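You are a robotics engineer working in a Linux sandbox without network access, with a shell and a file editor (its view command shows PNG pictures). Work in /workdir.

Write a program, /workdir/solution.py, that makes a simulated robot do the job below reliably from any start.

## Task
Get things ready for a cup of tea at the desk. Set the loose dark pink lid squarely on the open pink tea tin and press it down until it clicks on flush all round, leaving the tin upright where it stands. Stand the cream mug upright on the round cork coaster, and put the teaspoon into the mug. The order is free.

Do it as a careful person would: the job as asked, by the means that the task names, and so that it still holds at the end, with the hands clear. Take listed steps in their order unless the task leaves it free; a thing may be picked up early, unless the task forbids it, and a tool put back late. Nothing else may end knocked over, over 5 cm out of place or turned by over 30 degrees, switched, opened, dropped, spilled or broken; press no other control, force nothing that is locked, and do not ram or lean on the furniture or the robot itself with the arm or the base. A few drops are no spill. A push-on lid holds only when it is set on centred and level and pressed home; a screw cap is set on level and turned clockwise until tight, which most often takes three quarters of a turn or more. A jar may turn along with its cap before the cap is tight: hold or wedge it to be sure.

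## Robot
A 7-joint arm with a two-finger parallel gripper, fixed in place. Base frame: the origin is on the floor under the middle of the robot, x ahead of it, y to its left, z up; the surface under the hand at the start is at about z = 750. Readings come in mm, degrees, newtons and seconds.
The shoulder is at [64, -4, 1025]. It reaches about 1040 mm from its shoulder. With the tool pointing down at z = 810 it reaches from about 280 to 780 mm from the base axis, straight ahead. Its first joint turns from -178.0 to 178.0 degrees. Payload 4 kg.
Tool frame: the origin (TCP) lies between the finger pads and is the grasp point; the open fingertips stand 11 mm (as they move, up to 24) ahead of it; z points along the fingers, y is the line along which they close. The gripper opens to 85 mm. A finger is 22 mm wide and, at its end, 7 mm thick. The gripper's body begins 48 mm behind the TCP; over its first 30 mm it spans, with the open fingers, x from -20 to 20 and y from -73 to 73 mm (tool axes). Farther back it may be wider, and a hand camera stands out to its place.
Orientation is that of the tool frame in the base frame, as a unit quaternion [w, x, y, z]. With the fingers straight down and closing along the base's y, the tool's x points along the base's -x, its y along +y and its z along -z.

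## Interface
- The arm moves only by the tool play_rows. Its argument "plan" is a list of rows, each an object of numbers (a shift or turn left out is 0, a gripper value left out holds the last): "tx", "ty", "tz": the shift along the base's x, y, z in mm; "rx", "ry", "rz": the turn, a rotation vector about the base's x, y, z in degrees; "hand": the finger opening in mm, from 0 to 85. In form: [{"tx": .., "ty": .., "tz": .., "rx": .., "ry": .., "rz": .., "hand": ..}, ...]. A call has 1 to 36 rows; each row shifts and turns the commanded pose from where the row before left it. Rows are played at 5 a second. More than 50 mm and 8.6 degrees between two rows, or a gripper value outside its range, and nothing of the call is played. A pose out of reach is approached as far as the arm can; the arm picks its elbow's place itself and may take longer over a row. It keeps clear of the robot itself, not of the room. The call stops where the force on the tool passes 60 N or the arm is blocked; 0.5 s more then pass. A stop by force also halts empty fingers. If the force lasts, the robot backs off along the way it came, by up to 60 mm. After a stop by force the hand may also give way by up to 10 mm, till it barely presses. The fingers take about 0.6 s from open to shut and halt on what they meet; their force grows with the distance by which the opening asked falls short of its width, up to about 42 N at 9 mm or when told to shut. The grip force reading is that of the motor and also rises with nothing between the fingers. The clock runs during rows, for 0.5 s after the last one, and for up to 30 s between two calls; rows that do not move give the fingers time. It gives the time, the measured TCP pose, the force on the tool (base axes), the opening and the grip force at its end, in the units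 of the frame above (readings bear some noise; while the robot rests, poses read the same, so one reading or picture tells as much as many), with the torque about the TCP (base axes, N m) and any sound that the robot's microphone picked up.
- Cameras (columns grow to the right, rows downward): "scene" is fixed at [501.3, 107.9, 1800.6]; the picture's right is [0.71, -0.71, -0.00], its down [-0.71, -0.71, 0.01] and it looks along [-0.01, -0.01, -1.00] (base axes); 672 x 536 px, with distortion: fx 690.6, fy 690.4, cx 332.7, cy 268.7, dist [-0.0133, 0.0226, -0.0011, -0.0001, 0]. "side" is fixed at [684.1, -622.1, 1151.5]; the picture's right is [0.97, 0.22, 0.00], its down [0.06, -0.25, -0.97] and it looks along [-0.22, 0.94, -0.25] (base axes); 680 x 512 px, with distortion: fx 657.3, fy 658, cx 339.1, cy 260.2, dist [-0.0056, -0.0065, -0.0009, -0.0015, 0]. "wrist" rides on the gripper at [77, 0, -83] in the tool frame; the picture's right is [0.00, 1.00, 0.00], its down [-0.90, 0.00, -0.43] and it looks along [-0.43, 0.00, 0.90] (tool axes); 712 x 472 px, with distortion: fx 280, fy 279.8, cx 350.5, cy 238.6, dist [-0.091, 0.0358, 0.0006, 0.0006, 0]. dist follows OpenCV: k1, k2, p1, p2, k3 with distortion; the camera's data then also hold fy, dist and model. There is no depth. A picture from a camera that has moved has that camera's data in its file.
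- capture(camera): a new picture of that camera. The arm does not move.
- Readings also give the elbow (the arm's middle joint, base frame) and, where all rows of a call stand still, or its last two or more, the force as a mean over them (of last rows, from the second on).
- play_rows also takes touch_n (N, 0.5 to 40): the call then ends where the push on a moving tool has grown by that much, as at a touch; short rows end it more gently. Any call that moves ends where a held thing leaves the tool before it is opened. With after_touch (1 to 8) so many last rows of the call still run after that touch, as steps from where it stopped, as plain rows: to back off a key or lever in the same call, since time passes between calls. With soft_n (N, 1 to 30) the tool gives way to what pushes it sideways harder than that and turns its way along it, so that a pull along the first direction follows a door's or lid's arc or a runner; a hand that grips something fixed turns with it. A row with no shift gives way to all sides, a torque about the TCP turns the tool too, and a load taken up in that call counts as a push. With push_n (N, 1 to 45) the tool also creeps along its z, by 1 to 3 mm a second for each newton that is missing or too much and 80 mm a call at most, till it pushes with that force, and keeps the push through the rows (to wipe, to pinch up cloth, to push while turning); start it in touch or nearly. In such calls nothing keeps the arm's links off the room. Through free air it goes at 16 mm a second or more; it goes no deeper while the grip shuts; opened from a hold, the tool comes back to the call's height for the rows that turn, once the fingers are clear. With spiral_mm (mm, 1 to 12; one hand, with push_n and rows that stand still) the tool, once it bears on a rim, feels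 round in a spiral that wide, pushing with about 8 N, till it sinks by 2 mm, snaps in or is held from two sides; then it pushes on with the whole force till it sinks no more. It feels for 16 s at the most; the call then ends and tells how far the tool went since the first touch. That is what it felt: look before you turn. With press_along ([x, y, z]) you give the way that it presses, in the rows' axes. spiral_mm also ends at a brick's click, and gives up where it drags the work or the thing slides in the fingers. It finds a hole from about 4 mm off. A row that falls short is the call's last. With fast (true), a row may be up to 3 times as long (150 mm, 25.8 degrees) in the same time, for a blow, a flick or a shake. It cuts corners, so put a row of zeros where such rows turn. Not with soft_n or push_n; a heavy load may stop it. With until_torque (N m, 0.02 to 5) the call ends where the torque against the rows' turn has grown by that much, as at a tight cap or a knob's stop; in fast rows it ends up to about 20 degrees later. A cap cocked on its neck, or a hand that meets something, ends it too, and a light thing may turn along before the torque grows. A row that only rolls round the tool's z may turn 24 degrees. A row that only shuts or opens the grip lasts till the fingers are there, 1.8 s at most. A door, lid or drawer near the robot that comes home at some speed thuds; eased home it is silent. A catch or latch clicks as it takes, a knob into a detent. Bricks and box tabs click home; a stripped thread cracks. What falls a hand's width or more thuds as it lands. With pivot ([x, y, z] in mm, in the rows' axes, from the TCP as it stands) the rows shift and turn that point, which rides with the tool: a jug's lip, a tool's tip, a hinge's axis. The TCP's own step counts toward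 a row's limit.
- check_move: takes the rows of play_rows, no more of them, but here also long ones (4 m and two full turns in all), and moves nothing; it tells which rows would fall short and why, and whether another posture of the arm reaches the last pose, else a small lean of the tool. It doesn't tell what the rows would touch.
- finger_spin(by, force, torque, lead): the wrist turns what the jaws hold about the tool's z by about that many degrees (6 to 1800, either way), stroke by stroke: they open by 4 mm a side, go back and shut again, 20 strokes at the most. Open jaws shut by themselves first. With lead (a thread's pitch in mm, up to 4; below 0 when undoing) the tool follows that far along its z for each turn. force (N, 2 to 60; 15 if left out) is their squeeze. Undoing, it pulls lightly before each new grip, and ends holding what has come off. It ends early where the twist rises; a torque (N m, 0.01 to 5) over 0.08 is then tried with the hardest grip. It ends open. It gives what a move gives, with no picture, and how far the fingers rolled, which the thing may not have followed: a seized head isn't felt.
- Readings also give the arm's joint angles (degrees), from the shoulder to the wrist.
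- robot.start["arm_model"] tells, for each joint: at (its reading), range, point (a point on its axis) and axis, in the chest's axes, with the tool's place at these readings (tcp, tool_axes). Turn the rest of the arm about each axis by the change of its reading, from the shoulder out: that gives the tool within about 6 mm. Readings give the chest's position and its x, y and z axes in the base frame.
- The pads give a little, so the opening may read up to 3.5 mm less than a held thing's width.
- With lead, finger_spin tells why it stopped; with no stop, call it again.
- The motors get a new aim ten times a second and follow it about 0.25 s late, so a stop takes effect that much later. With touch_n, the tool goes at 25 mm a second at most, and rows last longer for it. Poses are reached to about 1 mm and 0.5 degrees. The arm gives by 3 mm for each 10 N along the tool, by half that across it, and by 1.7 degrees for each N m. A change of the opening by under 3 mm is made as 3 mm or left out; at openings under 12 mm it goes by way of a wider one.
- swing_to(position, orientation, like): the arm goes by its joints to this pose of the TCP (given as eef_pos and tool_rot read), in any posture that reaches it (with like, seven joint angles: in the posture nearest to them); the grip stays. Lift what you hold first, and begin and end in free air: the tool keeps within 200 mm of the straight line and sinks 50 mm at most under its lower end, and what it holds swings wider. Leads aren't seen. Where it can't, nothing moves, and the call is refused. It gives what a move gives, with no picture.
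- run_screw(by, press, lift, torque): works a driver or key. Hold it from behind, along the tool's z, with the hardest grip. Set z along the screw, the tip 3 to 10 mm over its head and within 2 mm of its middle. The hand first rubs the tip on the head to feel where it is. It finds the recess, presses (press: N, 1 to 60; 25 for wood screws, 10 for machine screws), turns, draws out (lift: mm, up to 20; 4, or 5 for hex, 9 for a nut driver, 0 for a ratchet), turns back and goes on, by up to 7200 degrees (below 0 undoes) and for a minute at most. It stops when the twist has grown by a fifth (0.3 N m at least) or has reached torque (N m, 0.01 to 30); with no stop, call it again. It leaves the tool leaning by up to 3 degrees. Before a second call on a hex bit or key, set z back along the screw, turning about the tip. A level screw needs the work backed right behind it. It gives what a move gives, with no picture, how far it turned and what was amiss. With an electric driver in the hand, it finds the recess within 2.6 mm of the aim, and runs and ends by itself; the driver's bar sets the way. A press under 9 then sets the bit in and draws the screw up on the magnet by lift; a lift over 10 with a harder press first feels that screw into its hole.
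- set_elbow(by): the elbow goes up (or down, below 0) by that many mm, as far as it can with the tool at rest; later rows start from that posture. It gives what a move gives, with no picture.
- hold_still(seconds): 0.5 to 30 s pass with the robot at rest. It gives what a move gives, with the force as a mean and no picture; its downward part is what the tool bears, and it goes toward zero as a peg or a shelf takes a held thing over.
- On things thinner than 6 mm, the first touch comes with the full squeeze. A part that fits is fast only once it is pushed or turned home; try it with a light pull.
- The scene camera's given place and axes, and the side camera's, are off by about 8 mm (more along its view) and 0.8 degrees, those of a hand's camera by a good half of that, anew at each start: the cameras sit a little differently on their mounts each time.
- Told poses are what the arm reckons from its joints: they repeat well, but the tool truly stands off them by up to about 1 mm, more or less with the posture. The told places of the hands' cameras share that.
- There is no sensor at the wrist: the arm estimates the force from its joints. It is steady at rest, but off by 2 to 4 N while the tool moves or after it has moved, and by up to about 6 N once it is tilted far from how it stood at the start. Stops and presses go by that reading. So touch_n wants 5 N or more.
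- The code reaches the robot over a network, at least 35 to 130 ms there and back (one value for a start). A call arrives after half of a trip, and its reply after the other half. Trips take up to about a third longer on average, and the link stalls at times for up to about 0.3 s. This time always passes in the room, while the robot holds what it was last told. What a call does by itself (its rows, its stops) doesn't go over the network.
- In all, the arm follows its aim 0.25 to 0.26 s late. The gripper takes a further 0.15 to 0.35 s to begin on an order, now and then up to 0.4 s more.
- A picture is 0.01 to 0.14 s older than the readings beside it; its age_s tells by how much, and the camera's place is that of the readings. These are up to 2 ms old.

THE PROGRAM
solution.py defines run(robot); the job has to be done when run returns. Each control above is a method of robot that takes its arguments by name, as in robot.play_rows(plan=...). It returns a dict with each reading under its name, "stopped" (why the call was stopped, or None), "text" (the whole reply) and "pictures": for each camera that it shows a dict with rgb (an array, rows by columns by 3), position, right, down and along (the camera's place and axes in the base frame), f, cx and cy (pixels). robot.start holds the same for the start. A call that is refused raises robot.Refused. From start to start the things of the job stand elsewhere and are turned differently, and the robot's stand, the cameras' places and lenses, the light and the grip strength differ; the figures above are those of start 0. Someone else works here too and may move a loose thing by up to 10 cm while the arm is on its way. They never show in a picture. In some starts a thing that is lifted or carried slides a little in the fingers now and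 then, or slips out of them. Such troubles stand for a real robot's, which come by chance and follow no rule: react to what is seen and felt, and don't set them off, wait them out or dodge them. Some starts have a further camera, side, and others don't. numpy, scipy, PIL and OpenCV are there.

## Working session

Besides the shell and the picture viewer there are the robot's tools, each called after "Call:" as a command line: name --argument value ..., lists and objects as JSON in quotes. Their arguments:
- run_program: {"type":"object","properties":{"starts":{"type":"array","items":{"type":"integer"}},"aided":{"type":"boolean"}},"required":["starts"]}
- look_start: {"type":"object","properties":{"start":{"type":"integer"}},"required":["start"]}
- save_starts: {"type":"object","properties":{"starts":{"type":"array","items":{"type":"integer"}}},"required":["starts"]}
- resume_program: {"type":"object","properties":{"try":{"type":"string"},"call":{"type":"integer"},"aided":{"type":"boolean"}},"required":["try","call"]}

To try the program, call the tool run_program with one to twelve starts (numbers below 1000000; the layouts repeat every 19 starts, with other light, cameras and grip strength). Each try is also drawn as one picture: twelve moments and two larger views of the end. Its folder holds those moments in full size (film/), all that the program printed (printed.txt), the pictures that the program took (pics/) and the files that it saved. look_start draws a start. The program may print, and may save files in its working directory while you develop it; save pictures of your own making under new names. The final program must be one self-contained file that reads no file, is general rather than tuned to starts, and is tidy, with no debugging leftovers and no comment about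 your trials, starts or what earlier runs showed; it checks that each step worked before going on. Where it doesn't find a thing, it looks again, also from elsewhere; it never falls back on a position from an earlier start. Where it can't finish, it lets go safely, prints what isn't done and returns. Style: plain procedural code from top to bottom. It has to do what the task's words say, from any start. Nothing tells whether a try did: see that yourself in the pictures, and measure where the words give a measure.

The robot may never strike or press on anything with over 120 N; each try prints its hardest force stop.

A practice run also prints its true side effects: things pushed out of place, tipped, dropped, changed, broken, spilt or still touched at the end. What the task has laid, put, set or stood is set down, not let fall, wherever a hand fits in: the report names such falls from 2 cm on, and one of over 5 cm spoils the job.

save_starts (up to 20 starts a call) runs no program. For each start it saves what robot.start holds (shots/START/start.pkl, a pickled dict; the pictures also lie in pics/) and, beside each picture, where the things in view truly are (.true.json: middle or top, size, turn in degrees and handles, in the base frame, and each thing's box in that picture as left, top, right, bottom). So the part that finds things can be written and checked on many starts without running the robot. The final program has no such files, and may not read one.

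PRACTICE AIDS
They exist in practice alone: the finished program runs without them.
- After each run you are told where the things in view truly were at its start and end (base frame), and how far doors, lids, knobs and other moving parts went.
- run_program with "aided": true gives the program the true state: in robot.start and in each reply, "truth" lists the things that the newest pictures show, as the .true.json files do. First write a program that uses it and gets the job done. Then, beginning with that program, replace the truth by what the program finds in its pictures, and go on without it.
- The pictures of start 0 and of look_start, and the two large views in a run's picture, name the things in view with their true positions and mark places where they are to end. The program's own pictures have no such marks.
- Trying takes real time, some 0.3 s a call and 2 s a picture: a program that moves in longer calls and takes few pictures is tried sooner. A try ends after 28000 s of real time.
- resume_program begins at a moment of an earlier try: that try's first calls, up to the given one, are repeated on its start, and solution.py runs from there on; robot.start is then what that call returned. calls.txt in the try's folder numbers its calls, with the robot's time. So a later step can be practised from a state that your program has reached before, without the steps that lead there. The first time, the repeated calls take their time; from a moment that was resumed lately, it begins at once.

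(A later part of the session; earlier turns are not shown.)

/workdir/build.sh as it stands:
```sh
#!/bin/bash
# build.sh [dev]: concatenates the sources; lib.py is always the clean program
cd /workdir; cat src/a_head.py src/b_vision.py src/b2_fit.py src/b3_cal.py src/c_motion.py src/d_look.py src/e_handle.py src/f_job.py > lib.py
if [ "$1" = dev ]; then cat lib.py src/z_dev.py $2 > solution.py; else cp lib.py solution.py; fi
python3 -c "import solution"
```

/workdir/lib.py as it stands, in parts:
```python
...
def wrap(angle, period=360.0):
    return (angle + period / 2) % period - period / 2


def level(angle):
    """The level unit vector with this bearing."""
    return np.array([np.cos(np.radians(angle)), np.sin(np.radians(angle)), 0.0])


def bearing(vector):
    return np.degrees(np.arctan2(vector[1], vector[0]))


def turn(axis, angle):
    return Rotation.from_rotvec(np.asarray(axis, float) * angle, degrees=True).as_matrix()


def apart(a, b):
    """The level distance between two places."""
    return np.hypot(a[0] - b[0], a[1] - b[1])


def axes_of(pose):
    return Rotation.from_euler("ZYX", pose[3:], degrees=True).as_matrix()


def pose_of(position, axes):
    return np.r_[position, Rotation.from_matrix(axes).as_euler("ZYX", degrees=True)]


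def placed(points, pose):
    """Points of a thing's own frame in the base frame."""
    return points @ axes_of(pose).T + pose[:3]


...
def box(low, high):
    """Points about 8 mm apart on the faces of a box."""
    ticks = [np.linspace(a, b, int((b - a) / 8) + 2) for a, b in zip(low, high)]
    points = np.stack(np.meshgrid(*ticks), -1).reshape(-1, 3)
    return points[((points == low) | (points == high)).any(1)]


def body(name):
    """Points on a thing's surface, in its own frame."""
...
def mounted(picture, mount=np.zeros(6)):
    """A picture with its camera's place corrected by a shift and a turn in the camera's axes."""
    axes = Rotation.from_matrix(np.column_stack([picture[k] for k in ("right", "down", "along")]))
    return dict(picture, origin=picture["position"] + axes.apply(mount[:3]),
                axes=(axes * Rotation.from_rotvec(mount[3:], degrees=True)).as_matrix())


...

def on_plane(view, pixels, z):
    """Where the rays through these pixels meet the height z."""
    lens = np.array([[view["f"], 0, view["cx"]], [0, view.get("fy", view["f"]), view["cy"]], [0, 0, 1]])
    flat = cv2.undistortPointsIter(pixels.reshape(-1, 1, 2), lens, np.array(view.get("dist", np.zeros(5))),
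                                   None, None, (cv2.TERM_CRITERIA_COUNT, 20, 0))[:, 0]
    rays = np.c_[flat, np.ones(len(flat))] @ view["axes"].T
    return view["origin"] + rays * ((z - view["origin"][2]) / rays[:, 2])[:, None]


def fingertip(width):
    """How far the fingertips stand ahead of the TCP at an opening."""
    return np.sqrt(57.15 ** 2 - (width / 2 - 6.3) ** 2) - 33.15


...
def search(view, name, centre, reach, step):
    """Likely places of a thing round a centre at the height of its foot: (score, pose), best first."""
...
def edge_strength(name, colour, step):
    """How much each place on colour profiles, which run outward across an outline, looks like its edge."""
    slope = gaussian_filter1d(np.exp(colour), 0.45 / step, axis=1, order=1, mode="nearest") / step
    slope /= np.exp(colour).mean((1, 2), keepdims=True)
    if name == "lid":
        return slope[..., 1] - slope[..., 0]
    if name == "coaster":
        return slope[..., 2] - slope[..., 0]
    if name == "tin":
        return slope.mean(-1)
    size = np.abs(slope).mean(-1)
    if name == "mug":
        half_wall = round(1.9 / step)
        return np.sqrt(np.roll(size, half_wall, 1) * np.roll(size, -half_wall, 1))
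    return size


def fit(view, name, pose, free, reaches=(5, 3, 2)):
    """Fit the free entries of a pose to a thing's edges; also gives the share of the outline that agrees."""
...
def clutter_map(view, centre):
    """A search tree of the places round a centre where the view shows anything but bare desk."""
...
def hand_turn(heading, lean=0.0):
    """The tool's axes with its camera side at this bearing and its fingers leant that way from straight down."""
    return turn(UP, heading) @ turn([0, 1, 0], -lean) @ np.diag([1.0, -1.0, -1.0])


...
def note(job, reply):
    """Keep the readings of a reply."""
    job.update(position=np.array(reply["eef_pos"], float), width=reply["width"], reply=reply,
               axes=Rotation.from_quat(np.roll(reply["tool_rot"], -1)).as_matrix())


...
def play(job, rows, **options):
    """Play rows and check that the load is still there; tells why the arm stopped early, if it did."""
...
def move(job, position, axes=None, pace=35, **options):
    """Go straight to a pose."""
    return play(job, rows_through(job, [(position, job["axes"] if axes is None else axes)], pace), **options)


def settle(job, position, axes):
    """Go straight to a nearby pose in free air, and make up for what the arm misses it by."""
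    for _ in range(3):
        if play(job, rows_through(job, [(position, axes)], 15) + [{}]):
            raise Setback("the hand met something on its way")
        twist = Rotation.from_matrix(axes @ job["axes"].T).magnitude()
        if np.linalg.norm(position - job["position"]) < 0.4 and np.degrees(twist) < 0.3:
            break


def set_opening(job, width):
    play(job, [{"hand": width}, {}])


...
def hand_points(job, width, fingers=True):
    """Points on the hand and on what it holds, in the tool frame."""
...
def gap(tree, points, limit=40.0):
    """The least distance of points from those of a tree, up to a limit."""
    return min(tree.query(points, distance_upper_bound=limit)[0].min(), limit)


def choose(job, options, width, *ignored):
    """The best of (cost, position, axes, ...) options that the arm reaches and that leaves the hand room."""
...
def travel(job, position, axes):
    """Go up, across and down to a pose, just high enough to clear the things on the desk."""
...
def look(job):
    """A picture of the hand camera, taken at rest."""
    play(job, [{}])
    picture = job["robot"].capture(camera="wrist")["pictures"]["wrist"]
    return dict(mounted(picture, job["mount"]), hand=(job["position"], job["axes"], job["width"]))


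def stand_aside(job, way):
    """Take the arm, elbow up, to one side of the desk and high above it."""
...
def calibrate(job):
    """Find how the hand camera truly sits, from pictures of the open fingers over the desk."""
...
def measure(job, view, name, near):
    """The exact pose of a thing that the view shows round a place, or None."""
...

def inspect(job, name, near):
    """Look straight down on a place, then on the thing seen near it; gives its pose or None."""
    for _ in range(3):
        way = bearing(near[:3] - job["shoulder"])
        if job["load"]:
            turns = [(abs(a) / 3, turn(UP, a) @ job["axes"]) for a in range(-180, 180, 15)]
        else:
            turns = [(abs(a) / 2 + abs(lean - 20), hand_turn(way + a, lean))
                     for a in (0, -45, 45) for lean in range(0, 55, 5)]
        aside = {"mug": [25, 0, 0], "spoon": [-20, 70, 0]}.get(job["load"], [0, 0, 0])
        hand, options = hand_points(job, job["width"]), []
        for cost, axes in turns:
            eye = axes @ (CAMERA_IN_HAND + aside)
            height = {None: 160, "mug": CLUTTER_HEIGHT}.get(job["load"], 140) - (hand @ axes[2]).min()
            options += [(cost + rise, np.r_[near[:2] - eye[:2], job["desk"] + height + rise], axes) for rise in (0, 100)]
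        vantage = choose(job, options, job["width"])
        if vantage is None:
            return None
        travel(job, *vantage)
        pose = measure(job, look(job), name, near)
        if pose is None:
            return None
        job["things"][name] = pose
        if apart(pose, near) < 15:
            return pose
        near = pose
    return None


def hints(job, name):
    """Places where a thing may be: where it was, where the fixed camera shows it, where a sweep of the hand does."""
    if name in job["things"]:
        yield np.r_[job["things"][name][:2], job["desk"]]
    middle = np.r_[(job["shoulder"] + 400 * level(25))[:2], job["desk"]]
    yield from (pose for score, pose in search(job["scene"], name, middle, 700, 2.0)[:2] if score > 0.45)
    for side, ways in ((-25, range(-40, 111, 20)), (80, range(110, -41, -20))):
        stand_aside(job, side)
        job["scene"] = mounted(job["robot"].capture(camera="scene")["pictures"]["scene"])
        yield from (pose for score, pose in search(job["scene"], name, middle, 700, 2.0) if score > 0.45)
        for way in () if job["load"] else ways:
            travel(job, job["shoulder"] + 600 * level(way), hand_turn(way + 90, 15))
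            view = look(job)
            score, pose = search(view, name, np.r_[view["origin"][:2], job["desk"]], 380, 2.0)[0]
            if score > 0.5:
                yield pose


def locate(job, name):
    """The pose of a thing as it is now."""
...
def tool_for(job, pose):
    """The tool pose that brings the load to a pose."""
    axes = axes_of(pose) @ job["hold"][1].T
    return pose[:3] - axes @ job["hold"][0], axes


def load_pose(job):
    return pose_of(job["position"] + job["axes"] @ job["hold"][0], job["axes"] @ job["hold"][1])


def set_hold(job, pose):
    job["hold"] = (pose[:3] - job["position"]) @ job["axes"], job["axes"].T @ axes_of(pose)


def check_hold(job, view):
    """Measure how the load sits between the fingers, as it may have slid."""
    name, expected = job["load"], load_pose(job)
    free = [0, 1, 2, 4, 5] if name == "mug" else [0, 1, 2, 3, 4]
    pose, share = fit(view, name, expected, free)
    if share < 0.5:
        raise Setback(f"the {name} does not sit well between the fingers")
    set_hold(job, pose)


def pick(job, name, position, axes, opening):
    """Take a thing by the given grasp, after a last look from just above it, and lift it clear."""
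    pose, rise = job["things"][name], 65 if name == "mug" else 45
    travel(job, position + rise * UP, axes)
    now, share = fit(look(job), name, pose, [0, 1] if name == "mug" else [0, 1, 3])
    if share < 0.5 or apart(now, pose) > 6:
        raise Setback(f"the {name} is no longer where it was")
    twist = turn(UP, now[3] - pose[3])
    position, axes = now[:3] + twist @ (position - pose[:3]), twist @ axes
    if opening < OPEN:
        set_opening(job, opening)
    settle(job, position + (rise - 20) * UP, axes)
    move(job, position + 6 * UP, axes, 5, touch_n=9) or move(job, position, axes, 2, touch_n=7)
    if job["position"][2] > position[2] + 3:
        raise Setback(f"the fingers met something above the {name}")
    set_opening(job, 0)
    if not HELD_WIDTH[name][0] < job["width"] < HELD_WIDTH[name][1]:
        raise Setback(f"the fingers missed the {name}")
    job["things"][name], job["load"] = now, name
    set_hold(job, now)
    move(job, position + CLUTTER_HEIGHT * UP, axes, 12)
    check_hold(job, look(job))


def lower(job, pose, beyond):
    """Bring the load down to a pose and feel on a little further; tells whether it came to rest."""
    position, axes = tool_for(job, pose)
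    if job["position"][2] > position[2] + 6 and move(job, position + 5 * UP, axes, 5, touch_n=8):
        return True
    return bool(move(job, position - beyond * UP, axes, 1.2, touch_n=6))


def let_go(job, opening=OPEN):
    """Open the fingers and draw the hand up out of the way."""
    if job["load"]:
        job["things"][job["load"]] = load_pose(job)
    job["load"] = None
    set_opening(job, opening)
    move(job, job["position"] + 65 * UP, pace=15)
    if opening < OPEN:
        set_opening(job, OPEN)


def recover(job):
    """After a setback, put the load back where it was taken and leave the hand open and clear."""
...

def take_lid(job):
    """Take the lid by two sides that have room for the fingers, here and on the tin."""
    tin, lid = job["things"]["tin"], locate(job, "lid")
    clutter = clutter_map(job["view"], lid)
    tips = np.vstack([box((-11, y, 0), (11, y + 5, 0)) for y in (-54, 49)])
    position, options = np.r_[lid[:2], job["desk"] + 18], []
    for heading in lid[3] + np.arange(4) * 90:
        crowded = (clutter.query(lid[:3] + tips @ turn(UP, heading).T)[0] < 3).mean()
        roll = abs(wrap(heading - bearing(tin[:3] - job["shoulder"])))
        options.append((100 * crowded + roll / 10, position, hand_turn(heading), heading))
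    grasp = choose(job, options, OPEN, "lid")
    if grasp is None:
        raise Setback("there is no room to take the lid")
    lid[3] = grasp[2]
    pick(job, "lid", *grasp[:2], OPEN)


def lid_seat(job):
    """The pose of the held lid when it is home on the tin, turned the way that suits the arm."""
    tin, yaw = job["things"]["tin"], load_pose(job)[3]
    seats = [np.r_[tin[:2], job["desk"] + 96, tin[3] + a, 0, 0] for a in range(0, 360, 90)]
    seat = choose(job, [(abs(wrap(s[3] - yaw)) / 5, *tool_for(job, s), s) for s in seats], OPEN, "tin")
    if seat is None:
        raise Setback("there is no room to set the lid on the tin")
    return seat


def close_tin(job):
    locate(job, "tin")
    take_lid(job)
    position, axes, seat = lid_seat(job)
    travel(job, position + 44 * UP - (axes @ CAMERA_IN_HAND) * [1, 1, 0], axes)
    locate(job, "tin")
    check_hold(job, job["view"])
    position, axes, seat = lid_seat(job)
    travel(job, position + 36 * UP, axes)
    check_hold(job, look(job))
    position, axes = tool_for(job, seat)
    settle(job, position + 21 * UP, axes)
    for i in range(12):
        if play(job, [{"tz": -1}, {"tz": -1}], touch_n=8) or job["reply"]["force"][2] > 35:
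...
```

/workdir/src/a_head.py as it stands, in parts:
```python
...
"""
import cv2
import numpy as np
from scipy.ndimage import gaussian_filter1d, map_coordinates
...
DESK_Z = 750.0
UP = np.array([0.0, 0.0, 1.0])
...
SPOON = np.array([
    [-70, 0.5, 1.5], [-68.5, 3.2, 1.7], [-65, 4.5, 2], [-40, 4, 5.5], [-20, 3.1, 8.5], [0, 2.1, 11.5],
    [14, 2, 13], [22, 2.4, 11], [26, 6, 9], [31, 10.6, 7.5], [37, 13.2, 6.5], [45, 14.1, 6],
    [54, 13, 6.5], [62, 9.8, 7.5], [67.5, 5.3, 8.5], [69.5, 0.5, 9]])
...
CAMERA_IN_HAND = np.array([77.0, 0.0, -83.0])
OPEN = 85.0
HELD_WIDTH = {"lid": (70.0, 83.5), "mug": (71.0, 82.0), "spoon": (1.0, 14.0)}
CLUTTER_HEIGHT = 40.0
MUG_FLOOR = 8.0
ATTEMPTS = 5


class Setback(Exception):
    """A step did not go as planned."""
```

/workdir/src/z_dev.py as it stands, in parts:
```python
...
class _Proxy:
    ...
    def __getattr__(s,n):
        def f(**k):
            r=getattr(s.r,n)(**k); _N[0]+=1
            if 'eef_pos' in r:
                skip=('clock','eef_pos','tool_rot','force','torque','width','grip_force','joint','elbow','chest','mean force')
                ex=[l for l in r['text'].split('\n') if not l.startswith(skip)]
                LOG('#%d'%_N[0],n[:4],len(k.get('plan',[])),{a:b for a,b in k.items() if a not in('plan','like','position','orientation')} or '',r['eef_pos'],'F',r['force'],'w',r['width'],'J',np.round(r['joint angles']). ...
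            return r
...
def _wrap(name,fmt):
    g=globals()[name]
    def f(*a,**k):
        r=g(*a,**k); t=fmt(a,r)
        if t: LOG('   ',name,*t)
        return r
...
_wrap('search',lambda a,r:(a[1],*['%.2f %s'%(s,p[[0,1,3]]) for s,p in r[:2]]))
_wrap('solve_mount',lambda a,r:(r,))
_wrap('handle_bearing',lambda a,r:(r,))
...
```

View /workdir/v/a.png

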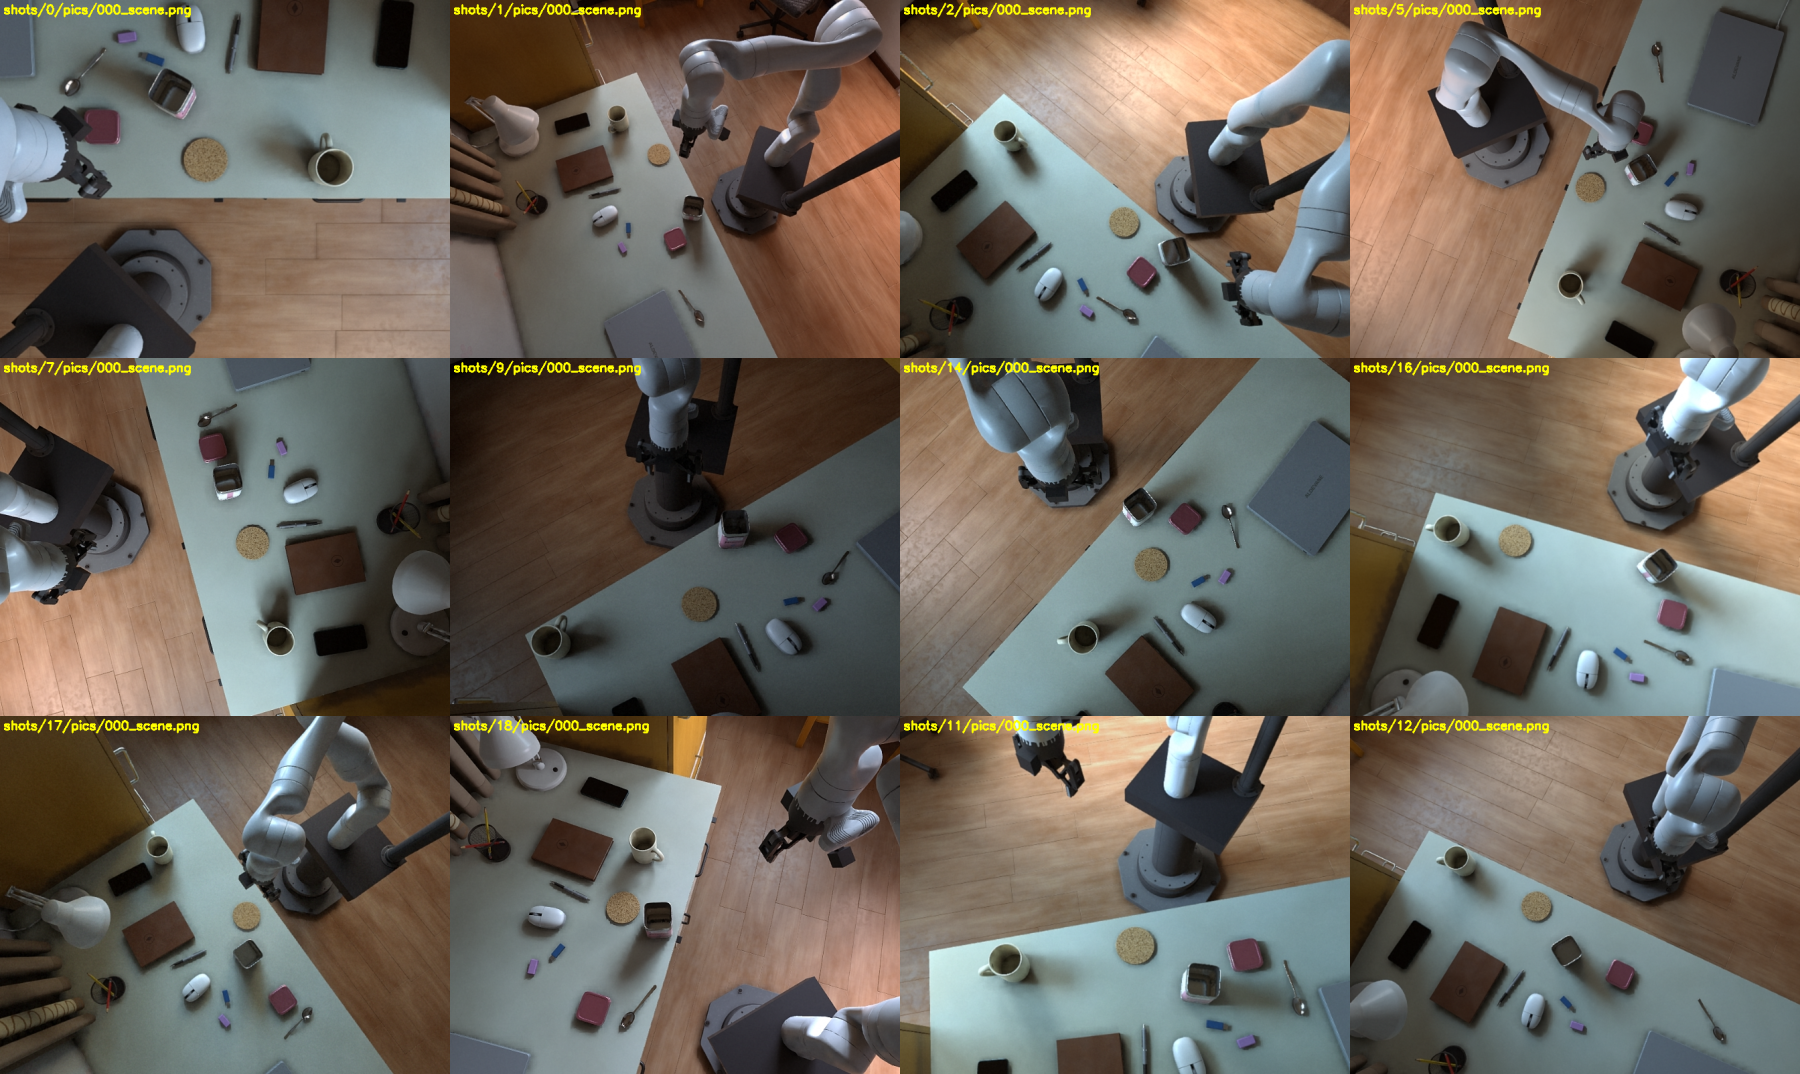

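```bash
cd /workdir && python3 - <<'EOF'
def sub(f,a,b,n=1):
    s=open(f).read(); assert a in s,(f,a); open(f,'w').write(s.replace(a,b,n))
def cut(f,a,b,new=''):
    s=open(f).read(); i=s.index(a); j=s.index(b,i) if b else len(s); open(f,'w').write(s[:i]+new+s[j:])
open('ed.py','w').write('''def sub(f,a,b,n=1):
    f='src/'+f+'.py';s=open(f).read(); assert a in s,(f,a); open(f,'w').write(s.replace(a,b,n))
def cut(f,a,b,new=''):
    f='src/'+f+'.py';s=open(f).read(); i=s.index(a); j=s.index(b,i+1) if b else len(s); open(f,'w').write(s[:i]+new+s[j:])
''')
from ed import *
sub('b2_fit','return slope[..., 1] - slope[..., 0]','return slope @ [-0.5, 1, -0.5]')
cut('b_vision','def on_plane','def fingertip')
cut('c_motion','def settle','def set_opening')
sub('c_motion','''    job.update(position=''','''    job["clicked"] |= "snap" in reply.get("text", "")
    job.update(position=''')
sub('a_head','"lid": (70.0, 83.5), "mug": (71.0, 82.0), "spoon": (1.0, 14.0)','"lid": (72.0, 84.0), "mug": (70.0, 83.0), "spoon": (0.8, 14.0)')
sub('a_head','import cv2\n','from itertools import product\n\nimport cv2\n')
cut('d_look','def inspect','def hints','''def vantage(job, near):
    """A tool pose from which the hand camera looks straight down on a place, with the load kept over the desk."""
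    way = bearing(near[:3] - job["shoulder"])
    if job["load"]:
        turns = [(abs(a) / 4, turn(UP, a) @ job["axes"]) for a in range(-180, 180, 15)]
    else:
        turns = [(abs(a) / 2 + abs(lean - 20), hand_turn(way + a, lean)) for a in (0, -45, 45) for lean in range(0, 55, 5)]
    asides = {"mug": [(25, 0, 0)], "spoon": [(-20, 70, 0), (-20, -70, 0)]}.get(job["load"], [(0, 0, 0)])
    height = job["desk"] + {None: 160, "mug": CLUTTER_HEIGHT}.get(job["load"], 140)
    hand, options = hand_points(job, job["width"]), []
    for (cost, axes), aside, rise in product(turns, asides, (0, 100)):
        position = np.r_[(near[:3] - axes @ (CAMERA_IN_HAND + aside))[:2], height + rise - (hand @ axes[2]).min()]
        overhang = max((near[:3] - position) @ level(way), 0) if job["load"] in ("lid", "spoon") else 0
        options.append((cost + rise + overhang, position, axes))
    return choose(job, options, job["width"])


def inspect(job, name, near):
    """Look down on a place, then on the thing seen near it; gives its pose or None."""
    for _ in range(3):
        stance = vantage(job, near)
        if stance is None:
            return None
        travel(job, *stance)
        pose = measure(job, look(job), name, near)
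        if pose is None:
            return None
        job["things"][name] = pose
        if apart(pose, near) < 15:
            return pose
        near = pose
    return None


''')
cut('e_handle','def check_hold','def lower','''def check_hold(job, view):
    """Measure how the load sits between the fingers, as it may have slid or swung."""
    name, expected = job["load"], load_pose(job)
    free = [0, 1, 2] if name == "mug" else [0, 1, 2, 3, 4]
    pinch = job["position"] + job["axes"][:, 2] * (fingertip(job["width"]) - 6)
    best, best_share = None, 0.6
    for swing, ahead, out in product([0] if name == "mug" else [0, 9, -9, 18, -18], (0, 8, -8), (0, 8)):
        spin = turn(job["axes"][:, 1], swing)
        guess = pose_of(pinch + spin @ (expected[:3] - pinch) + job["axes"] @ [ahead, 0, out], spin @ axes_of(expected))
        pose, share = fit(view, name, guess, free)
        if share > best_share:
            best, best_share = pose, share
        if share > 0.85:
            break
    if best is None:
        raise Setback(f"the {name} does not sit well between the fingers")
    set_hold(job, best)


def pick(job, name, position, axes, opening):
    """Take a thing by the given grasp, after a last look from just above it, and lift it clear."""
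    pose, rise = job["things"][name], 65 if name == "mug" else 45
    travel(job, position + rise * UP, axes)
    now, share = fit(look(job), name, pose, [0, 1] if name == "mug" else [0, 1, 3])
    if share < 0.5 or apart(now, pose) > 6:
        raise Setback(f"the {name} is no longer where it was")
    twist = turn(UP, now[3] - pose[3])
    position, axes = now[:3] + twist @ (position - pose[:3]), twist @ axes
    if opening < OPEN:
        set_opening(job, opening)
    move(job, position + (rise - 20) * UP, axes, 10)
    move(job, position + 6 * UP, axes, 5, touch_n=9) or move(job, position, axes, 2, touch_n=7)
    if job["position"][2] > position[2] + 3:
        raise Setback(f"the fingers met something above the {name}")
    set_opening(job, 0)
    if not HELD_WIDTH[name][0] < job["width"] < HELD_WIDTH[name][1]:
        raise Setback(f"the fingers missed the {name}")
    job["things"][name], job["load"] = now, name
    set_hold(job, now)
    move(job, position + CLUTTER_HEIGHT * UP, axes, 12)
    check_hold(job, look(job))


''')
sub('e_handle','''def let_go(job, opening=OPEN):''','''def hover(job, pose, height):
    """Carry the load to a height above a pose, and see to it that it hangs true there."""
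    for _ in range(3):
        position, axes = tool_for(job, pose)
        travel(job, position + height * UP, axes)
        check_hold(job, look(job))
        if np.linalg.norm(tool_for(job, pose)[0] - position) < 6:
            return
    raise Setback(f"the {job['load']} keeps sliding between the fingers")


def let_go(job, opening=OPEN):''')
cut('f_job','def take_lid',None,'''def take_lid(job):
    """Take the lid by two sides that have room for the fingers."""
    tin, lid = job["things"]["tin"], locate(job, "lid")
    clutter = clutter_map(job["view"], lid)
    tips = np.vstack([box((-11, y, 0), (11, y + 5, 0)) for y in (-54, 49)])
    position, options = np.r_[lid[:2], job["desk"] + 15], []
    for heading in lid[3] + np.arange(4) * 90:
        crowded = (clutter.query(lid[:3] + tips @ turn(UP, heading).T)[0] < 3).mean()
        options.append((100 * crowded + abs(wrap(heading - bearing(tin - lid))) / 10, position, hand_turn(heading), heading))
    grasp = choose(job, options, OPEN, "lid")
    if grasp is None:
        raise Setback("there is no room to take the lid")
    lid[3] = grasp[2]
    pick(job, "lid", *grasp[:2], OPEN)


def seat_lid(job):
    """Set the held lid squarely over the tin's mouth, as far as it goes without force."""
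    tin, yaw = locate(job, "tin"), load_pose(job)[3]
    check_hold(job, job["view"])
    seats = [np.r_[tin[:2], job["desk"] + LID_HOME, tin[3] + a, 0, 0] for a in range(0, 360, 90)]
    choice = choose(job, [(abs(wrap(s[3] - yaw)) / 5, *tool_for(job, s), s) for s in seats], OPEN, "tin")
    if choice is None:
        raise Setback("there is no room to set the lid on the tin")
    seat = choice[2]
    hover(job, seat, 34)
    position, axes = tool_for(job, seat)
    move(job, position + 21 * UP, axes, 6)
    if not lower(job, seat, 4) or load_pose(job)[2] > seat[2] + 8:
        raise Setback("the lid did not go over the rim of the tin")
    let_go(job)


def press_lid(job):
    """Press the lid home with the shut fingertips."""
    top = np.r_[job["things"]["tin"][:2], job["desk"] + LID_HOME + 18 + fingertip(0)]
    set_opening(job, 0)
    move(job, top + 12 * UP)
    move(job, top - 5 * UP, pace=1.5, touch_n=6)
    play(job, [{}] * 8, push_n=45)
    move(job, top + 70 * UP, pace=15)
    set_opening(job, OPEN)
    if not job["clicked"]:
        raise Setback("the lid did not click")


def close_tin(job):
    take_lid(job)
    job["clicked"] = False
    seat_lid(job)
    press_lid(job)
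    inspect(job, "lid", job["things"]["lid"])


def mug_on_coaster(job):
    mug = locate(job, "mug")
    way, position = bearing(mug[:3] - job["shoulder"]), mug[:3] + 77 * UP
    palm, tree = hand_points(job, OPEN, fingers=False), cKDTree(placed(body("mug"), mug))
    options = []
    for swing in range(-90, 91, 5):
        askew = abs(wrap(mug[3] - way - swing, 180))
        for lean in range(10, 60, 5) if askew < 52 else ():
            axes = hand_turn(way + swing, lean)
            if gap(tree, palm @ axes.T + position, 8) > 5:
                options.append((abs(swing) / 2 + abs(lean - 20) + 2 * max(askew - 40, 0), position, axes))
    grasp = choose(job, options, OPEN, "mug")
    if grasp is None:
        raise Setback("the mug is out of reach")
    pick(job, "mug", *grasp, OPEN)
    coaster = locate(job, "coaster")
    check_hold(job, job["view"])
    yaw = load_pose(job)[3]
    stands = [np.r_[coaster[:2], job["desk"] + 6, yaw + a, 0, 0] for a in range(-180, 180, 10)]
    stand = choose(job, [(abs(s[3] - yaw) / 5, *tool_for(job, s), s) for s in stands], OPEN, "coaster")
    if stand is None:
        raise Setback("there is no room to stand the mug on the coaster")
    hover(job, stand[2], 34)
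    if not lower(job, stand[2], 8):
        raise Setback("the mug did not come to rest on the coaster")
    let_go(job)
    inspect(job, "mug", stand[2])
    move(job, job["position"] - 100 * level(bearing(job["axes"][:, 0])))
    fit(look(job), "coaster", coaster, [0, 1])


def spoon_grasps(job, spoon, station, leans):
    """Options to pinch the lying spoon's handle at a station along it, with the fingertips just off the desk."""
    options = []
    for lean in leans:
        axes = hand_turn(spoon[3], lean)
        tip = spoon[:3] + station * level(spoon[3]) + (0.9 + 8 * abs(np.sin(np.radians(lean)))) * UP
        options.append((2 * abs(lean - 5), tip - axes[:, 2] * fingertip(10), axes))
    return options


def spoon_in_mug(job):
    spoon = locate(job, "spoon")
    grasp = choose(job, spoon_grasps(job, spoon, -34, range(-5, 11, 5)), 24, "spoon")
    if grasp is None:
        raise Setback("the spoon is out of reach")
    pick(job, "spoon", *grasp, 24)
    mug = locate(job, "mug")
    check_hold(job, job["view"])
    options = []
    for yaw in range(0, 360, 10):
        tip = mug[:3] + 21 * level(yaw) + (MUG_FLOOR + 2) * UP
        rest = np.r_[0, 0, 0, yaw, 66, 0.0]
        rest[:3] = tip - placed(SPOON[-1], rest)
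        options.append((abs(wrap(yaw - load_pose(job)[3])) / 10, *tool_for(job, rest), rest))
    rest = choose(job, options, 18, "mug", "coaster")
    if rest is None:
        raise Setback("there is no room to put the spoon into the mug")
    hover(job, rest[2], 110)
    lower(job, rest[2], 0)
    check_hold(job, look(job))
    let_go(job, 18)
    inspect(job, "mug", mug)


def run(robot):
    model, chest = robot.start["arm_model"], np.array(robot.start["chest position"])
    joints = np.vstack([model["point"], model["tcp"]]) + chest
    job = {"robot": robot, "limits": np.array(model["range"]), "shoulder": np.r_[joints[0, :2], joints[1, 2]],
           "links": np.linalg.norm(np.diff(joints[1::2], axis=0), axis=1),
           "mount": np.zeros(6), "desk": DESK_Z, "things": {}, "load": None, "clicked": False}
    note(job, robot.start)
    stand_aside(job, -25)
    job["scene"] = mounted(robot.capture(camera="scene")["pictures"]["scene"])
    calibrate(job)
    for name in ("mug", "coaster", "tin"):
        locate(job, name)
    for step in (close_tin, mug_on_coaster, spoon_in_mug):
        for _ in range(3):
            try:
                step(job)
                break
            except Setback as setback:
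                print(setback)
                recover(job)
''')
sub('a_head','MUG_FLOOR = 8.0\n','MUG_FLOOR = 8.0\nLID_HOME = 98.0\n')
sub('z_dev',"_wrap('solve_mount'","_wrap('set_hold',lambda a,r:(a[0]['load'],a[0]['hold'][0],Rotation.from_matrix(np.diag([1,-1,-1])@a[0]['hold'][1]).as_euler('YXZ',degrees=True)))\n_wrap('solve_mount'")
sub('z_dev',"if not l.startswith(skip)]","if not l.startswith(skip)]; ex=[l[:70] for l in ex]")
EOF
./build.sh dev
```

```text
(no output)
```

Call:
run_program --starts '[0,1]'

```text
start 0: the program ran to its end; ended at 584 s after 295 calls; force stops 0; side effects: none; picture: runs/008_start0/film.png
truly, at the start (base frame, mm): tea tin middle [544.0, 310.0, 806.0], turned 16.0 degrees; mug middle [683.0, -24.0, 797.0], turned 54.0 degrees; coaster middle [494.0, 165.0, 753.0], turned 173.0 degrees; teaspoon middle [444.0, 498.0, 757.0], turned -173.0 degrees; lid middle [382.0, 382.0, 759.0], turned -45.0 degrees
truly, at the end (base frame, mm): tea tin middle [545.0, 310.0, 806.0], turned 17.0 degrees; mug middle [509.0, 158.0, 803.0], turned -25.0 degrees; coaster middle [494.0, 165.0, 753.0], turned 173.0 degrees; teaspoon middle [430.0, 543.0, 757.0], turned 179.0 degrees
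truly, parts that move: small desk drawer slides from 0 (shut) to 340 (open) mm: 0 at the start, 0 to 0 on the way, 0 at the end; notebook cover turns from 0 (shut) to 170 (open) degrees: -0 at the start, -0 to -0 on the way, -0 at the end; wide desk drawer key turns from 0 (shut) to 90 (open) degrees: -0 at the start, -0 to -0 on the way, -0 at the end; small desk drawer key turns from 0 (shut) to 90 (open) degrees: -0 at the start, -0 to -0 on the way, -0 at the end; right mouse button slides from 0 (shut) to 1 (open) mm: -0 at the start, -0 to -0 on the way, -0 at the end; scroll wheel turns from 0 (shut) to 360 (open) degrees: 0 at the start, 0 to 0 on the way, 0 at the end; left mouse button slides from 0 (shut) to 1 (open) mm: -0 at the start, -0 to -0 on the way, -0 at the end; wide desk drawer slides from 0 (shut) to 340 (open) mm: 0 at the start, 0 to 0 on the way, 0 at the end
the mug is no longer where it was
the spoon keeps sliding between the fingers
the spoon does not sit well between the fingers
the spoon is nowhere to be seen

start 1: the program ran to its end; ended at 235 s after 143 calls; force stops 0; side effects: teaspoon is still touched; picture: runs/008_start1/film.png
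truly, at the start (base frame, mm): tea tin middle [322.0, 358.0, 806.0], turned 11.0 degrees; mug middle [760.0, 112.0, 797.0], turned 83.0 degrees; coaster middle [541.0, 171.0, 753.0], turned 70.0 degrees; teaspoon middle [207.0, 695.0, 757.0], turned 150.0 degrees
truly, at the end (base frame, mm): tea tin middle [323.0, 359.0, 806.0], turned 11.0 degrees; mug middle [531.0, 184.0, 803.0], turned 123.0 degrees; coaster middle [541.0, 171.0, 753.0], turned 70.0 degrees; teaspoon middle [332.0, 640.0, 845.0], turned 113.0 degrees; eraser middle [529.0, 593.0, 755.0], turned -37.0 degrees; memory stick middle [536.0, 518.0, 754.0], turned 25.0 degrees; wide desk drawer middle [240.0, 623.0, 636.0], slid to 0.0 (shut 0.0, open 340.0); lid middle [323.0, 359.0, 857.0], turned -169.0 degrees; laptop lid middle [271.0, 890.0, 765.0], turned to -0.0 degrees (shut 0.0, open 110.0); laptop middle [271.0, 890.0, 756.0], turned -42.0 degrees; left mouse button middle [647.0, 531.0, 775.0], slid to -0.0 (shut 0.0, open 1.0); mouse battery cover middle [630.0, 484.0, 777.0], turned -37.0 degrees; mouse middle [643.0, 502.0, 759.0], turned -37.0 degrees; scroll wheel middle [660.0, 525.0, 773.0], turned to 0.0 degrees (shut 0.0, open 360.0); right mouse button middle [670.0, 514.0, 775.0], slid to -0.0 (shut 0.0, open 1.0); pen middle [693.0, 410.0, 755.0], turned 35.0 degrees
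truly, parts that move: small desk drawer key turns from 0 (shut) to 90 (open) degrees: -0 at the start, -0 to -0 on the way, -0 at the end; small desk drawer slides from 0 (shut) to 340 (open) mm: 0 at the start, 0 to 0 on the way, 0 at the end; notebook cover turns from 0 (shut) to 170 (open) degrees: -0 at the start, -0 to -0 on the way, -0 at the end; wide desk drawer key turns from 0 (shut) to 90 (open) degrees: -0 at the start, -0 to -0 on the way, -0 at the end; right mouse button slides from 0 (shut) to 1 (open) mm: -0 at the start, -0 to -0 on the way, -0 at the end; scroll wheel turns from 0 (shut) to 360 (open) degrees: 0 at the start, 0 to 0 on the way, 0 at the end; left mouse button slides from 0 (shut) to 1 (open) mm: -0 at the start, -0 to -0 on the way, -0 at the end; wide desk drawer slides from 0 (shut) to 340 (open) mm: 0 at the start, 0 to 0 on the way, 0 at the end
the spoon does not sit well between the fingers
the spoon keeps sliding between the fingers
eeps sliding between the fingers")
<run_path>.Setback: the spoon keeps sliding between the fingers

During handling of the above exception, another exception occurred:

Traceback (most recent call last):
  File "solution.py", line 872, in run
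    try: _run(_Proxy(robot))
         ~~~~^^^^^^^^^^^^^^^
  File "solution.py", line 831, in run
    recover(job)
    ~~~~~~~^^^^^
  File "solution.py", line 686, in recover
    travel(job, position + CLUTTER_HEIGHT * UP, axes)
    ~~~~~~^^^^^^^^^^^^^^^^^^^^^^^^^^^^^^^^^^^^^^^^^^^
  File "solution.py", line 482, in travel
    raise Setback(f"the arm did not get where it should ({stopped})")
<run_path>.Setback: the arm did not get where it should (None)
```

```bash
cd /workdir && cat > lg.py <<'EOF'
# lg.py RUN [from] [to] : compact log
import sys,re
L=open(sys.argv[1]+'/log.txt').read().split('\n');a=int(sys.argv[2]) if len(sys.argv)>2 else 0;b=int(sys.argv[3]) if len(sys.argv)>3 else 9999
full=len(sys.argv)>4
n=0;out=[];nf=0
for l in L:
    m=re.match(r'#(\d+)',l)
    if m: n=int(m[1])
    if not a<=n<=b or 'look pic' in l: continue
    l=re.sub(r' +',' ',l).replace('[ ','[').replace(' ]',']').replace(', ',' ')
    if m and not full and not re.search('stopped|heard|push|short',l): continue
    if m and re.match(r'#\d+ play 1 \[',l) and 'heard' not in l: continue
    if l.startswith(' fit'):
        nf=nf+1 if out and ' fit' in out[-1][:9] and out[-1].split()[2]==l.split()[1] else 1
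        if nf>1:
            prev=out.pop()
            if float(prev.split(' x')[0].split()[-1])>float(l.split()[-1]): l=' '+prev.split(' x')[0].split(' ',1)[1]
            l+=' x%d'%nf
    if l.startswith(' search') and not full: continue
    out.append(l[:150] if m else '%d%s'%(n,l))
print('\n'.join(out))
EOF
python3 lg.py runs/008_start0 0 150; python3 lg.py runs/008_start1 95 150 f
```

```text
10 solve_mount [-0. 2. 3.3 -1.1 -0.1 -0.2]
13 fit mug [670.5 -39.6 750.2 0. 0. 0.] d [-1. 1.8 0.2 0. 0. 0.] 0.99
13 handle_bearing 55.0
16 fit coaster [491. 163.1 748.4 0. 0. 0.] d [0.4 0.5 -1.6 0. 0. 0.] 1.00
19 fit tin [543.5 308.9 749.7 16.4 0. 0.] d [1.4 1.7 -0.3 1.4 0. 0.] 0.96
25 fit lid [380. 378.5 749.2 45.1 0. 0.] d [-0.1 -0.1 -0.8 0.1 0. 0.] 1.00 x2
30 set_hold lid [-0.4 -0. 17.] [0. 0.4 -0.3]
32 fit lid [381.9 383.6 788.1 -44.9 2.7 0.5] d [1.2 0.2 0.9 -0.1 2.7 0.] 1.00
32 set_hold lid [0.3 -1. 16.1] [2.7 0.4 -0.4]
35 fit tin [544.8 310.3 751.8 16.5 0. 0.] d [-0.7 0.9 1.8 1.5 0. 0.] 0.94
35 fit lid [506.2 375. 894. -59.6 1.1 0.7] d [0.6 -0.3 1.5 0.4 -1.7 0.] 0.89
35 set_hold lid [0.9 -1.4 14.5] [1. 0.4 0.]
38 fit lid [544.1 311.6 880.5 -73.7 1.4 -0.1] d [-1. 0.7 -1.1 -0.3 1.5 0.] 0.92
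38 set_hold lid [-0.1 -0.6 15.7] [2.6 0.4 -0.2]
#42 play 8 {'touch_n': 6} [544.6 310.7 866.7] F [0.4 1.2 1.7] w 81.6 J [42 46 15 72 -10 65 -100] stopped in row 6: the force on the tool changed by as
#47 play 12 {'touch_n': 6} [544.8 310.3 891.7] F [-1.4 -0.8 1.7] w 0.0 J [42 45 16 70 -9 68 -100] stopped in row 11: the force on the tool changed by 
#48 play 8 {'push_n': 45} [545.3 309.9 889.5] F [-13.6 -7.3 45.0] w 0.0 J [41 44 15 71 -10 66 -99] heard: snap
52 fit lid [543.6 308.7 847.2 16.5 0. 0.] d [-0.6 0.9 -3.8 1.5 0. 0.] 1.00
55 fit mug [670.6 -39.6 750.2 0. 0. 0.] d [-0.4 1. 0.2 0. 0. 0.] 0.99
55 handle_bearing 55.0
58 fit mug [677.4 -37.7 750.2 55. 0. 0.] d [6.8 1.9 0. 0. 0. 0.] 0.14
58!!! SETBACK the mug is no longer where it was
63 fit mug [748.5 -24.3 747.8 0. 0. 0.] d [0.8 -1.8 -2.2 0. 0. 0.] 0.99
63 handle_bearing 52.0
66 fit mug [748.2 -24.5 750.2 0. 0. 0.] d [-0.8 2.3 2.4 0. 0. 0.] 1.00
66 handle_bearing 52.0
69 fit mug [748.3 -25.3 750.2 52. 0. 0.] d [0.1 -0.8 0. 0. 0. 0.] 0.94
74 set_hold mug [-27.2 0.3 73.1] [20. -0.1 39.2]
76 fit mug [749.4 -25.8 789.5 52. 0.1 0.1] d [-0.7 -0.3 9.3 0. 0. 0.] 0.87 x2
76 set_hold mug [-24.8 0.5 72.1] [20. -0.1 39.2]
87 fit coaster [492.2 165.9 748.1 0. 0. 0.] d [3.2 -2.7 -1.9 0. 0. 0.] 1.00 x3
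87 fit mug [380.5 212.1 804.7 15.7 15.3 12.7] d [0.4 -0.1 0.1 0. 0. 0.] 0.86
87 set_hold mug [-24.4 0.4 72.1] [20. -0.1 39.2]
90 fit mug [492.2 167.5 789.8 -24.4 0.1 0.2] d [2.6 -3.8 10.1 0. 0. 0.] 0.64 x6
90 set_hold mug [-24.7 -0.2 72.2] [20. -0.1 39.2]
#93 play 11 {'touch_n': 6} [491.3 166.8 834.3] F [-0.6 0.9 -2.7] w 79.2 J [57 41 36 102 -4 44 -89] stopped in row 7: the force on the tool changed by 
97 fit mug [491. 163.9 754.8 0. 0. 0.] d [-0.2 1.9 -1.2 0. 0. 0.] 0.97
97 handle_bearing 335.0
100 fit coaster [490.3 163.5 748.1 0. 0. 0.] d [-1.9 -2.4 0. 0. 0. 0.] 0.94
142 fit spoon [445.4 497.7 750. 187.9 0. 0.] d [3.7 3. 0. -0.3 0. 0.] 0.74 x8
148 set_hold spoon [33. -0.5 28.9] [4.9 0. -0.1]
150 fit spoon [443.2 496.4 773.3 -171.3 -11.9 0.] d [-2.8 -0.9 -8. 0.8 -12. 0.] 0.86 x2
150 set_hold spoon [35.3 -1. 45.] [-7.1 0.1 0.7]
#95 play 3 {'touch_n': 7} [239.6 678.3 775.8] F [0.3 0.8 0.6] w 23.5 J [64 73 -35 36 30 75 67]
#96 play 2 [239.9 678.3 775.7] F [0.2 0.0 0.4] w 8.8 J [64 73 -35 35 30 76 68]
96 set_hold spoon [33.5 -0.3 28.6] [4.8 -0.2 0.2]
#97 play 4 [239.8 678.1 815.8] F [-0.5 -0.4 -0.4] w 8.8 J [65 71 -35 33 29 80 68]
98 fit spoon [208.1 696.2 791.7 150.6 0.2 -0.4] d [-0.8 0.6 2. -0.6 0.5 0.] 0.89
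98 set_hold spoon [34.7 -0.1 26.7] [5.4 -0.2 -0.4]
#100 play 23 [616.6 204.5 914.7] F [0.2 0.5 -1.0] w 8.8 J [1 54 -43 58 29 81 115]
101 search mug 0.86 [543.6 164.5 0.] 0.31 [534.6 236.5 0.]
101 fit mug [542.8 167.1 755.8 0. 0. 0.] d [-0.8 2.6 5.8 0. 0. 0.] 0.94
101 handle_bearing 112.0
101 fit spoon [584.8 222.5 891.4 151. 1.4 -0.3] d [1.3 -0.2 8.3 0.3 1.3 0.] 0.88 x2
101 set_hold spoon [34.2 0.3 26.4] [6.6 -0.2 -0.1]
#103 play 11 [551.0 160.7 978.4] F [1.7 0.1 -1.7] w 8.8 J [38 36 -17 105 75 76 42]
104 fit spoon [556.7 156.6 934.4 141.3 65.7 0.] d [1.4 -0.6 -1. 1.4 -0.5 0.] 0.94
104 set_hold spoon [34.3 0.7 28.1] [6.1 -1.5 0.5]
#106 play 21 {'touch_n': 8} [548.4 162.3 874.7] F [2.2 -0.2 -0.7] w 8.8 J [40 48 -15 106 80 74 28]
#107 play 5 {'touch_n': 6} [549.8 162.3 870.4] F [1.2 -0.1 -1.2] w 8.8 J [40 49 -15 106 80 73 27]
108 fit spoon [526. 192.1 861.8 164.2 59.9 1.3] d [-30.6 35.2 43. 23. -15.1 0.] 0.46 x30
108!!! SETBACK the spoon does not sit well between the fingers
#110 play 27 [241.3 677.1 814.1] F [0.2 0.1 -0.2] w 8.0 J [63 73 -43 31 35 82 67]
#111 play 7 {'touch_n': 8} [240.2 677.1 779.4] F [0.1 0.0 2.2] w 8.0 J [63 75 -42 34 35 78 67]
#112 play 8 {'touch_n': 6} [240.5 677.0 777.8] F [0.8 -1.0 2.3] w 8.0 J [63 75 -42 34 35 78 67] stopped in row 7: the force on the tool changed by as 
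#113 play 2 [240.5 677.0 777.8] F [0.8 -0.6 1.3] w 28.5 J [63 75 -42 34 35 78 67]
#114 play 5 [240.1 676.9 842.9] F [1.3 -1.3 0.1] w 28.5 J [64 71 -42 29 34 86 68]
#115 play 2 [240.1 676.9 842.6] F [1.4 -1.2 0.8] w 85.2 J [64 71 -42 29 34 86 68]
#116 play 13 [198.8 651.8 923.8] F [0.1 -0.9 -0.7] w 85.2 J [63 44 -28 73 27 48 -18]
117 search spoon 0.73 [219.2 686.8 152.] 0.27 [85.7 514.3 288.]
117 fit spoon [218.2 687. 750. 151.6 0. 0.] d [-1. 0.1 0. -0.4 0. 0.] 0.83
#119 play 14 [249.4 669.6 819.9] F [0.5 -0.3 0.0] w 85.2 J [62 71 -42 35 35 80 67]
120 fit spoon [219.8 689.1 750. 151.7 0. 0.] d [1.6 2.1 0. 0.1 0. 0.] 0.76
#122 play 2 [249.9 670.1 820.9] F [0.4 0.3 -0.6] w 23.5 J [62 71 -42 35 35 81 67]
#123 play 3 [251.2 671.6 799.9] F [0.3 -0.1 1.0] w 23.5 J [62 72 -42 36 35 78 68]
#124 play 4 {'touch_n': 9} [252.2 672.2 781.7] F [0.3 0.0 0.5] w 23.5 J [62 74 -41 36 35 77 68]
#125 play 4 {'touch_n': 7} [251.0 672.4 774.9] F [0.0 0.2 0.6] w 23.5 J [62 74 -41 37 35 76 67]
#126 play 2 [251.1 672.3 775.2] F [0.4 0.2 0.8] w 8.8 J [62 74 -41 37 35 75 67]
126 set_hold spoon [33.1 -0.3 28.3] [5.2 0.1 0.3]
#127 play 4 [251.9 671.7 816.5] F [0.2 -0.7 -1.4] w 8.8 J [62 71 -41 35 34 80 68]
128 fit spoon [214.7 692.2 774. 153.1 -25.8 -0.] d [-12.7 7.7 -16.1 1. -25.9 0.] 0.93 x5
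128 set_hold spoon [38.4 0.5 45.7] [-20.7 0.6 1.1]
#130 play 26 [614.6 120.1 961.3] F [0.4 -1.2 -1.6] w 8.5 J [-9 44 -40 66 23 76 65]
131 search mug 0.86 [540.3 164.6 0.] 0.46 [607.8 214.1 0.]
131 fit mug [541.8 165.6 755.9 0. 0. 0.] d [1.5 1. 5.9 0. 0. 0.] 0.96
131 handle_bearing 30.0
131 fit spoon [614.4 161.1 915.7 92.7 -24.2 0.] d [0.7 -1.4 -3. -0.4 1.2 0.] 0.96
131 set_hold spoon [36.8 1.1 48.6] [-19.5 0.4 0.7]
#133 play 33 [534.2 137.5 976.3] F [2.6 -2.4 -1.0] w 8.5 J [-52 60 -45 115 -70 51 -24]
134 fit spoon [552.3 204.3 947.1 -87. 92.5 -0.4] d [1.9 17.5 -1.6 23.4 17.6 0.] 0.75 x30
134 set_hold spoon [23.9 5.2 71.1] [6.9 -23.2 -0.1]
#136 play 9 [510.1 144.7 991.5] F [2.6 -1.3 -1.2] w 8.5 J [-47 26 -48 137 -122 31 0]
137 fit spoon [540.9 172.6 930.9 -122.9 48.2 -8.8] d [2.4 1.7 -3.7 -2.8 -0.7 0.] 0.79 x30
137 set_hold spoon [33. 5.2 65.5] [-11.6 -21.1 -1.8]
#139 play 5 [507.2 136.4 979.9] F [2.1 -0.1 -1.1] w 8.5 J [-50 48 -40 140 -116 54 23]
140 fit spoon [544.9 181. 941.7 -96. 77.4 10.8] d [-4.1 -4.5 -0.8 2.5 3.3 0.] 0.79 x30
140 set_hold spoon [26.9 5.6 64.2] [1.1 -23.4 -3.3]
140!!! SETBACK the spoon keeps sliding between the fingers
#142 play 36 [344.0 618.5 872.2] F [1.3 -0.4 -0.3] w 8.0 J [67 77 35 2 -32 109 46] out of reach approached as far as the arm can: row 35 (row 35: join
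#143 play 6 [342.1 618.4 871.7] F [-0.5 -0.4 0.7] w 8.0 J [67 77 34 2 -32 109 47] out of reach approached as far as the arm can: row 1 (row 1: joint 4
143!!! SETBACK the arm did not get where it should (None)
143cpu 24.850666373
143
```

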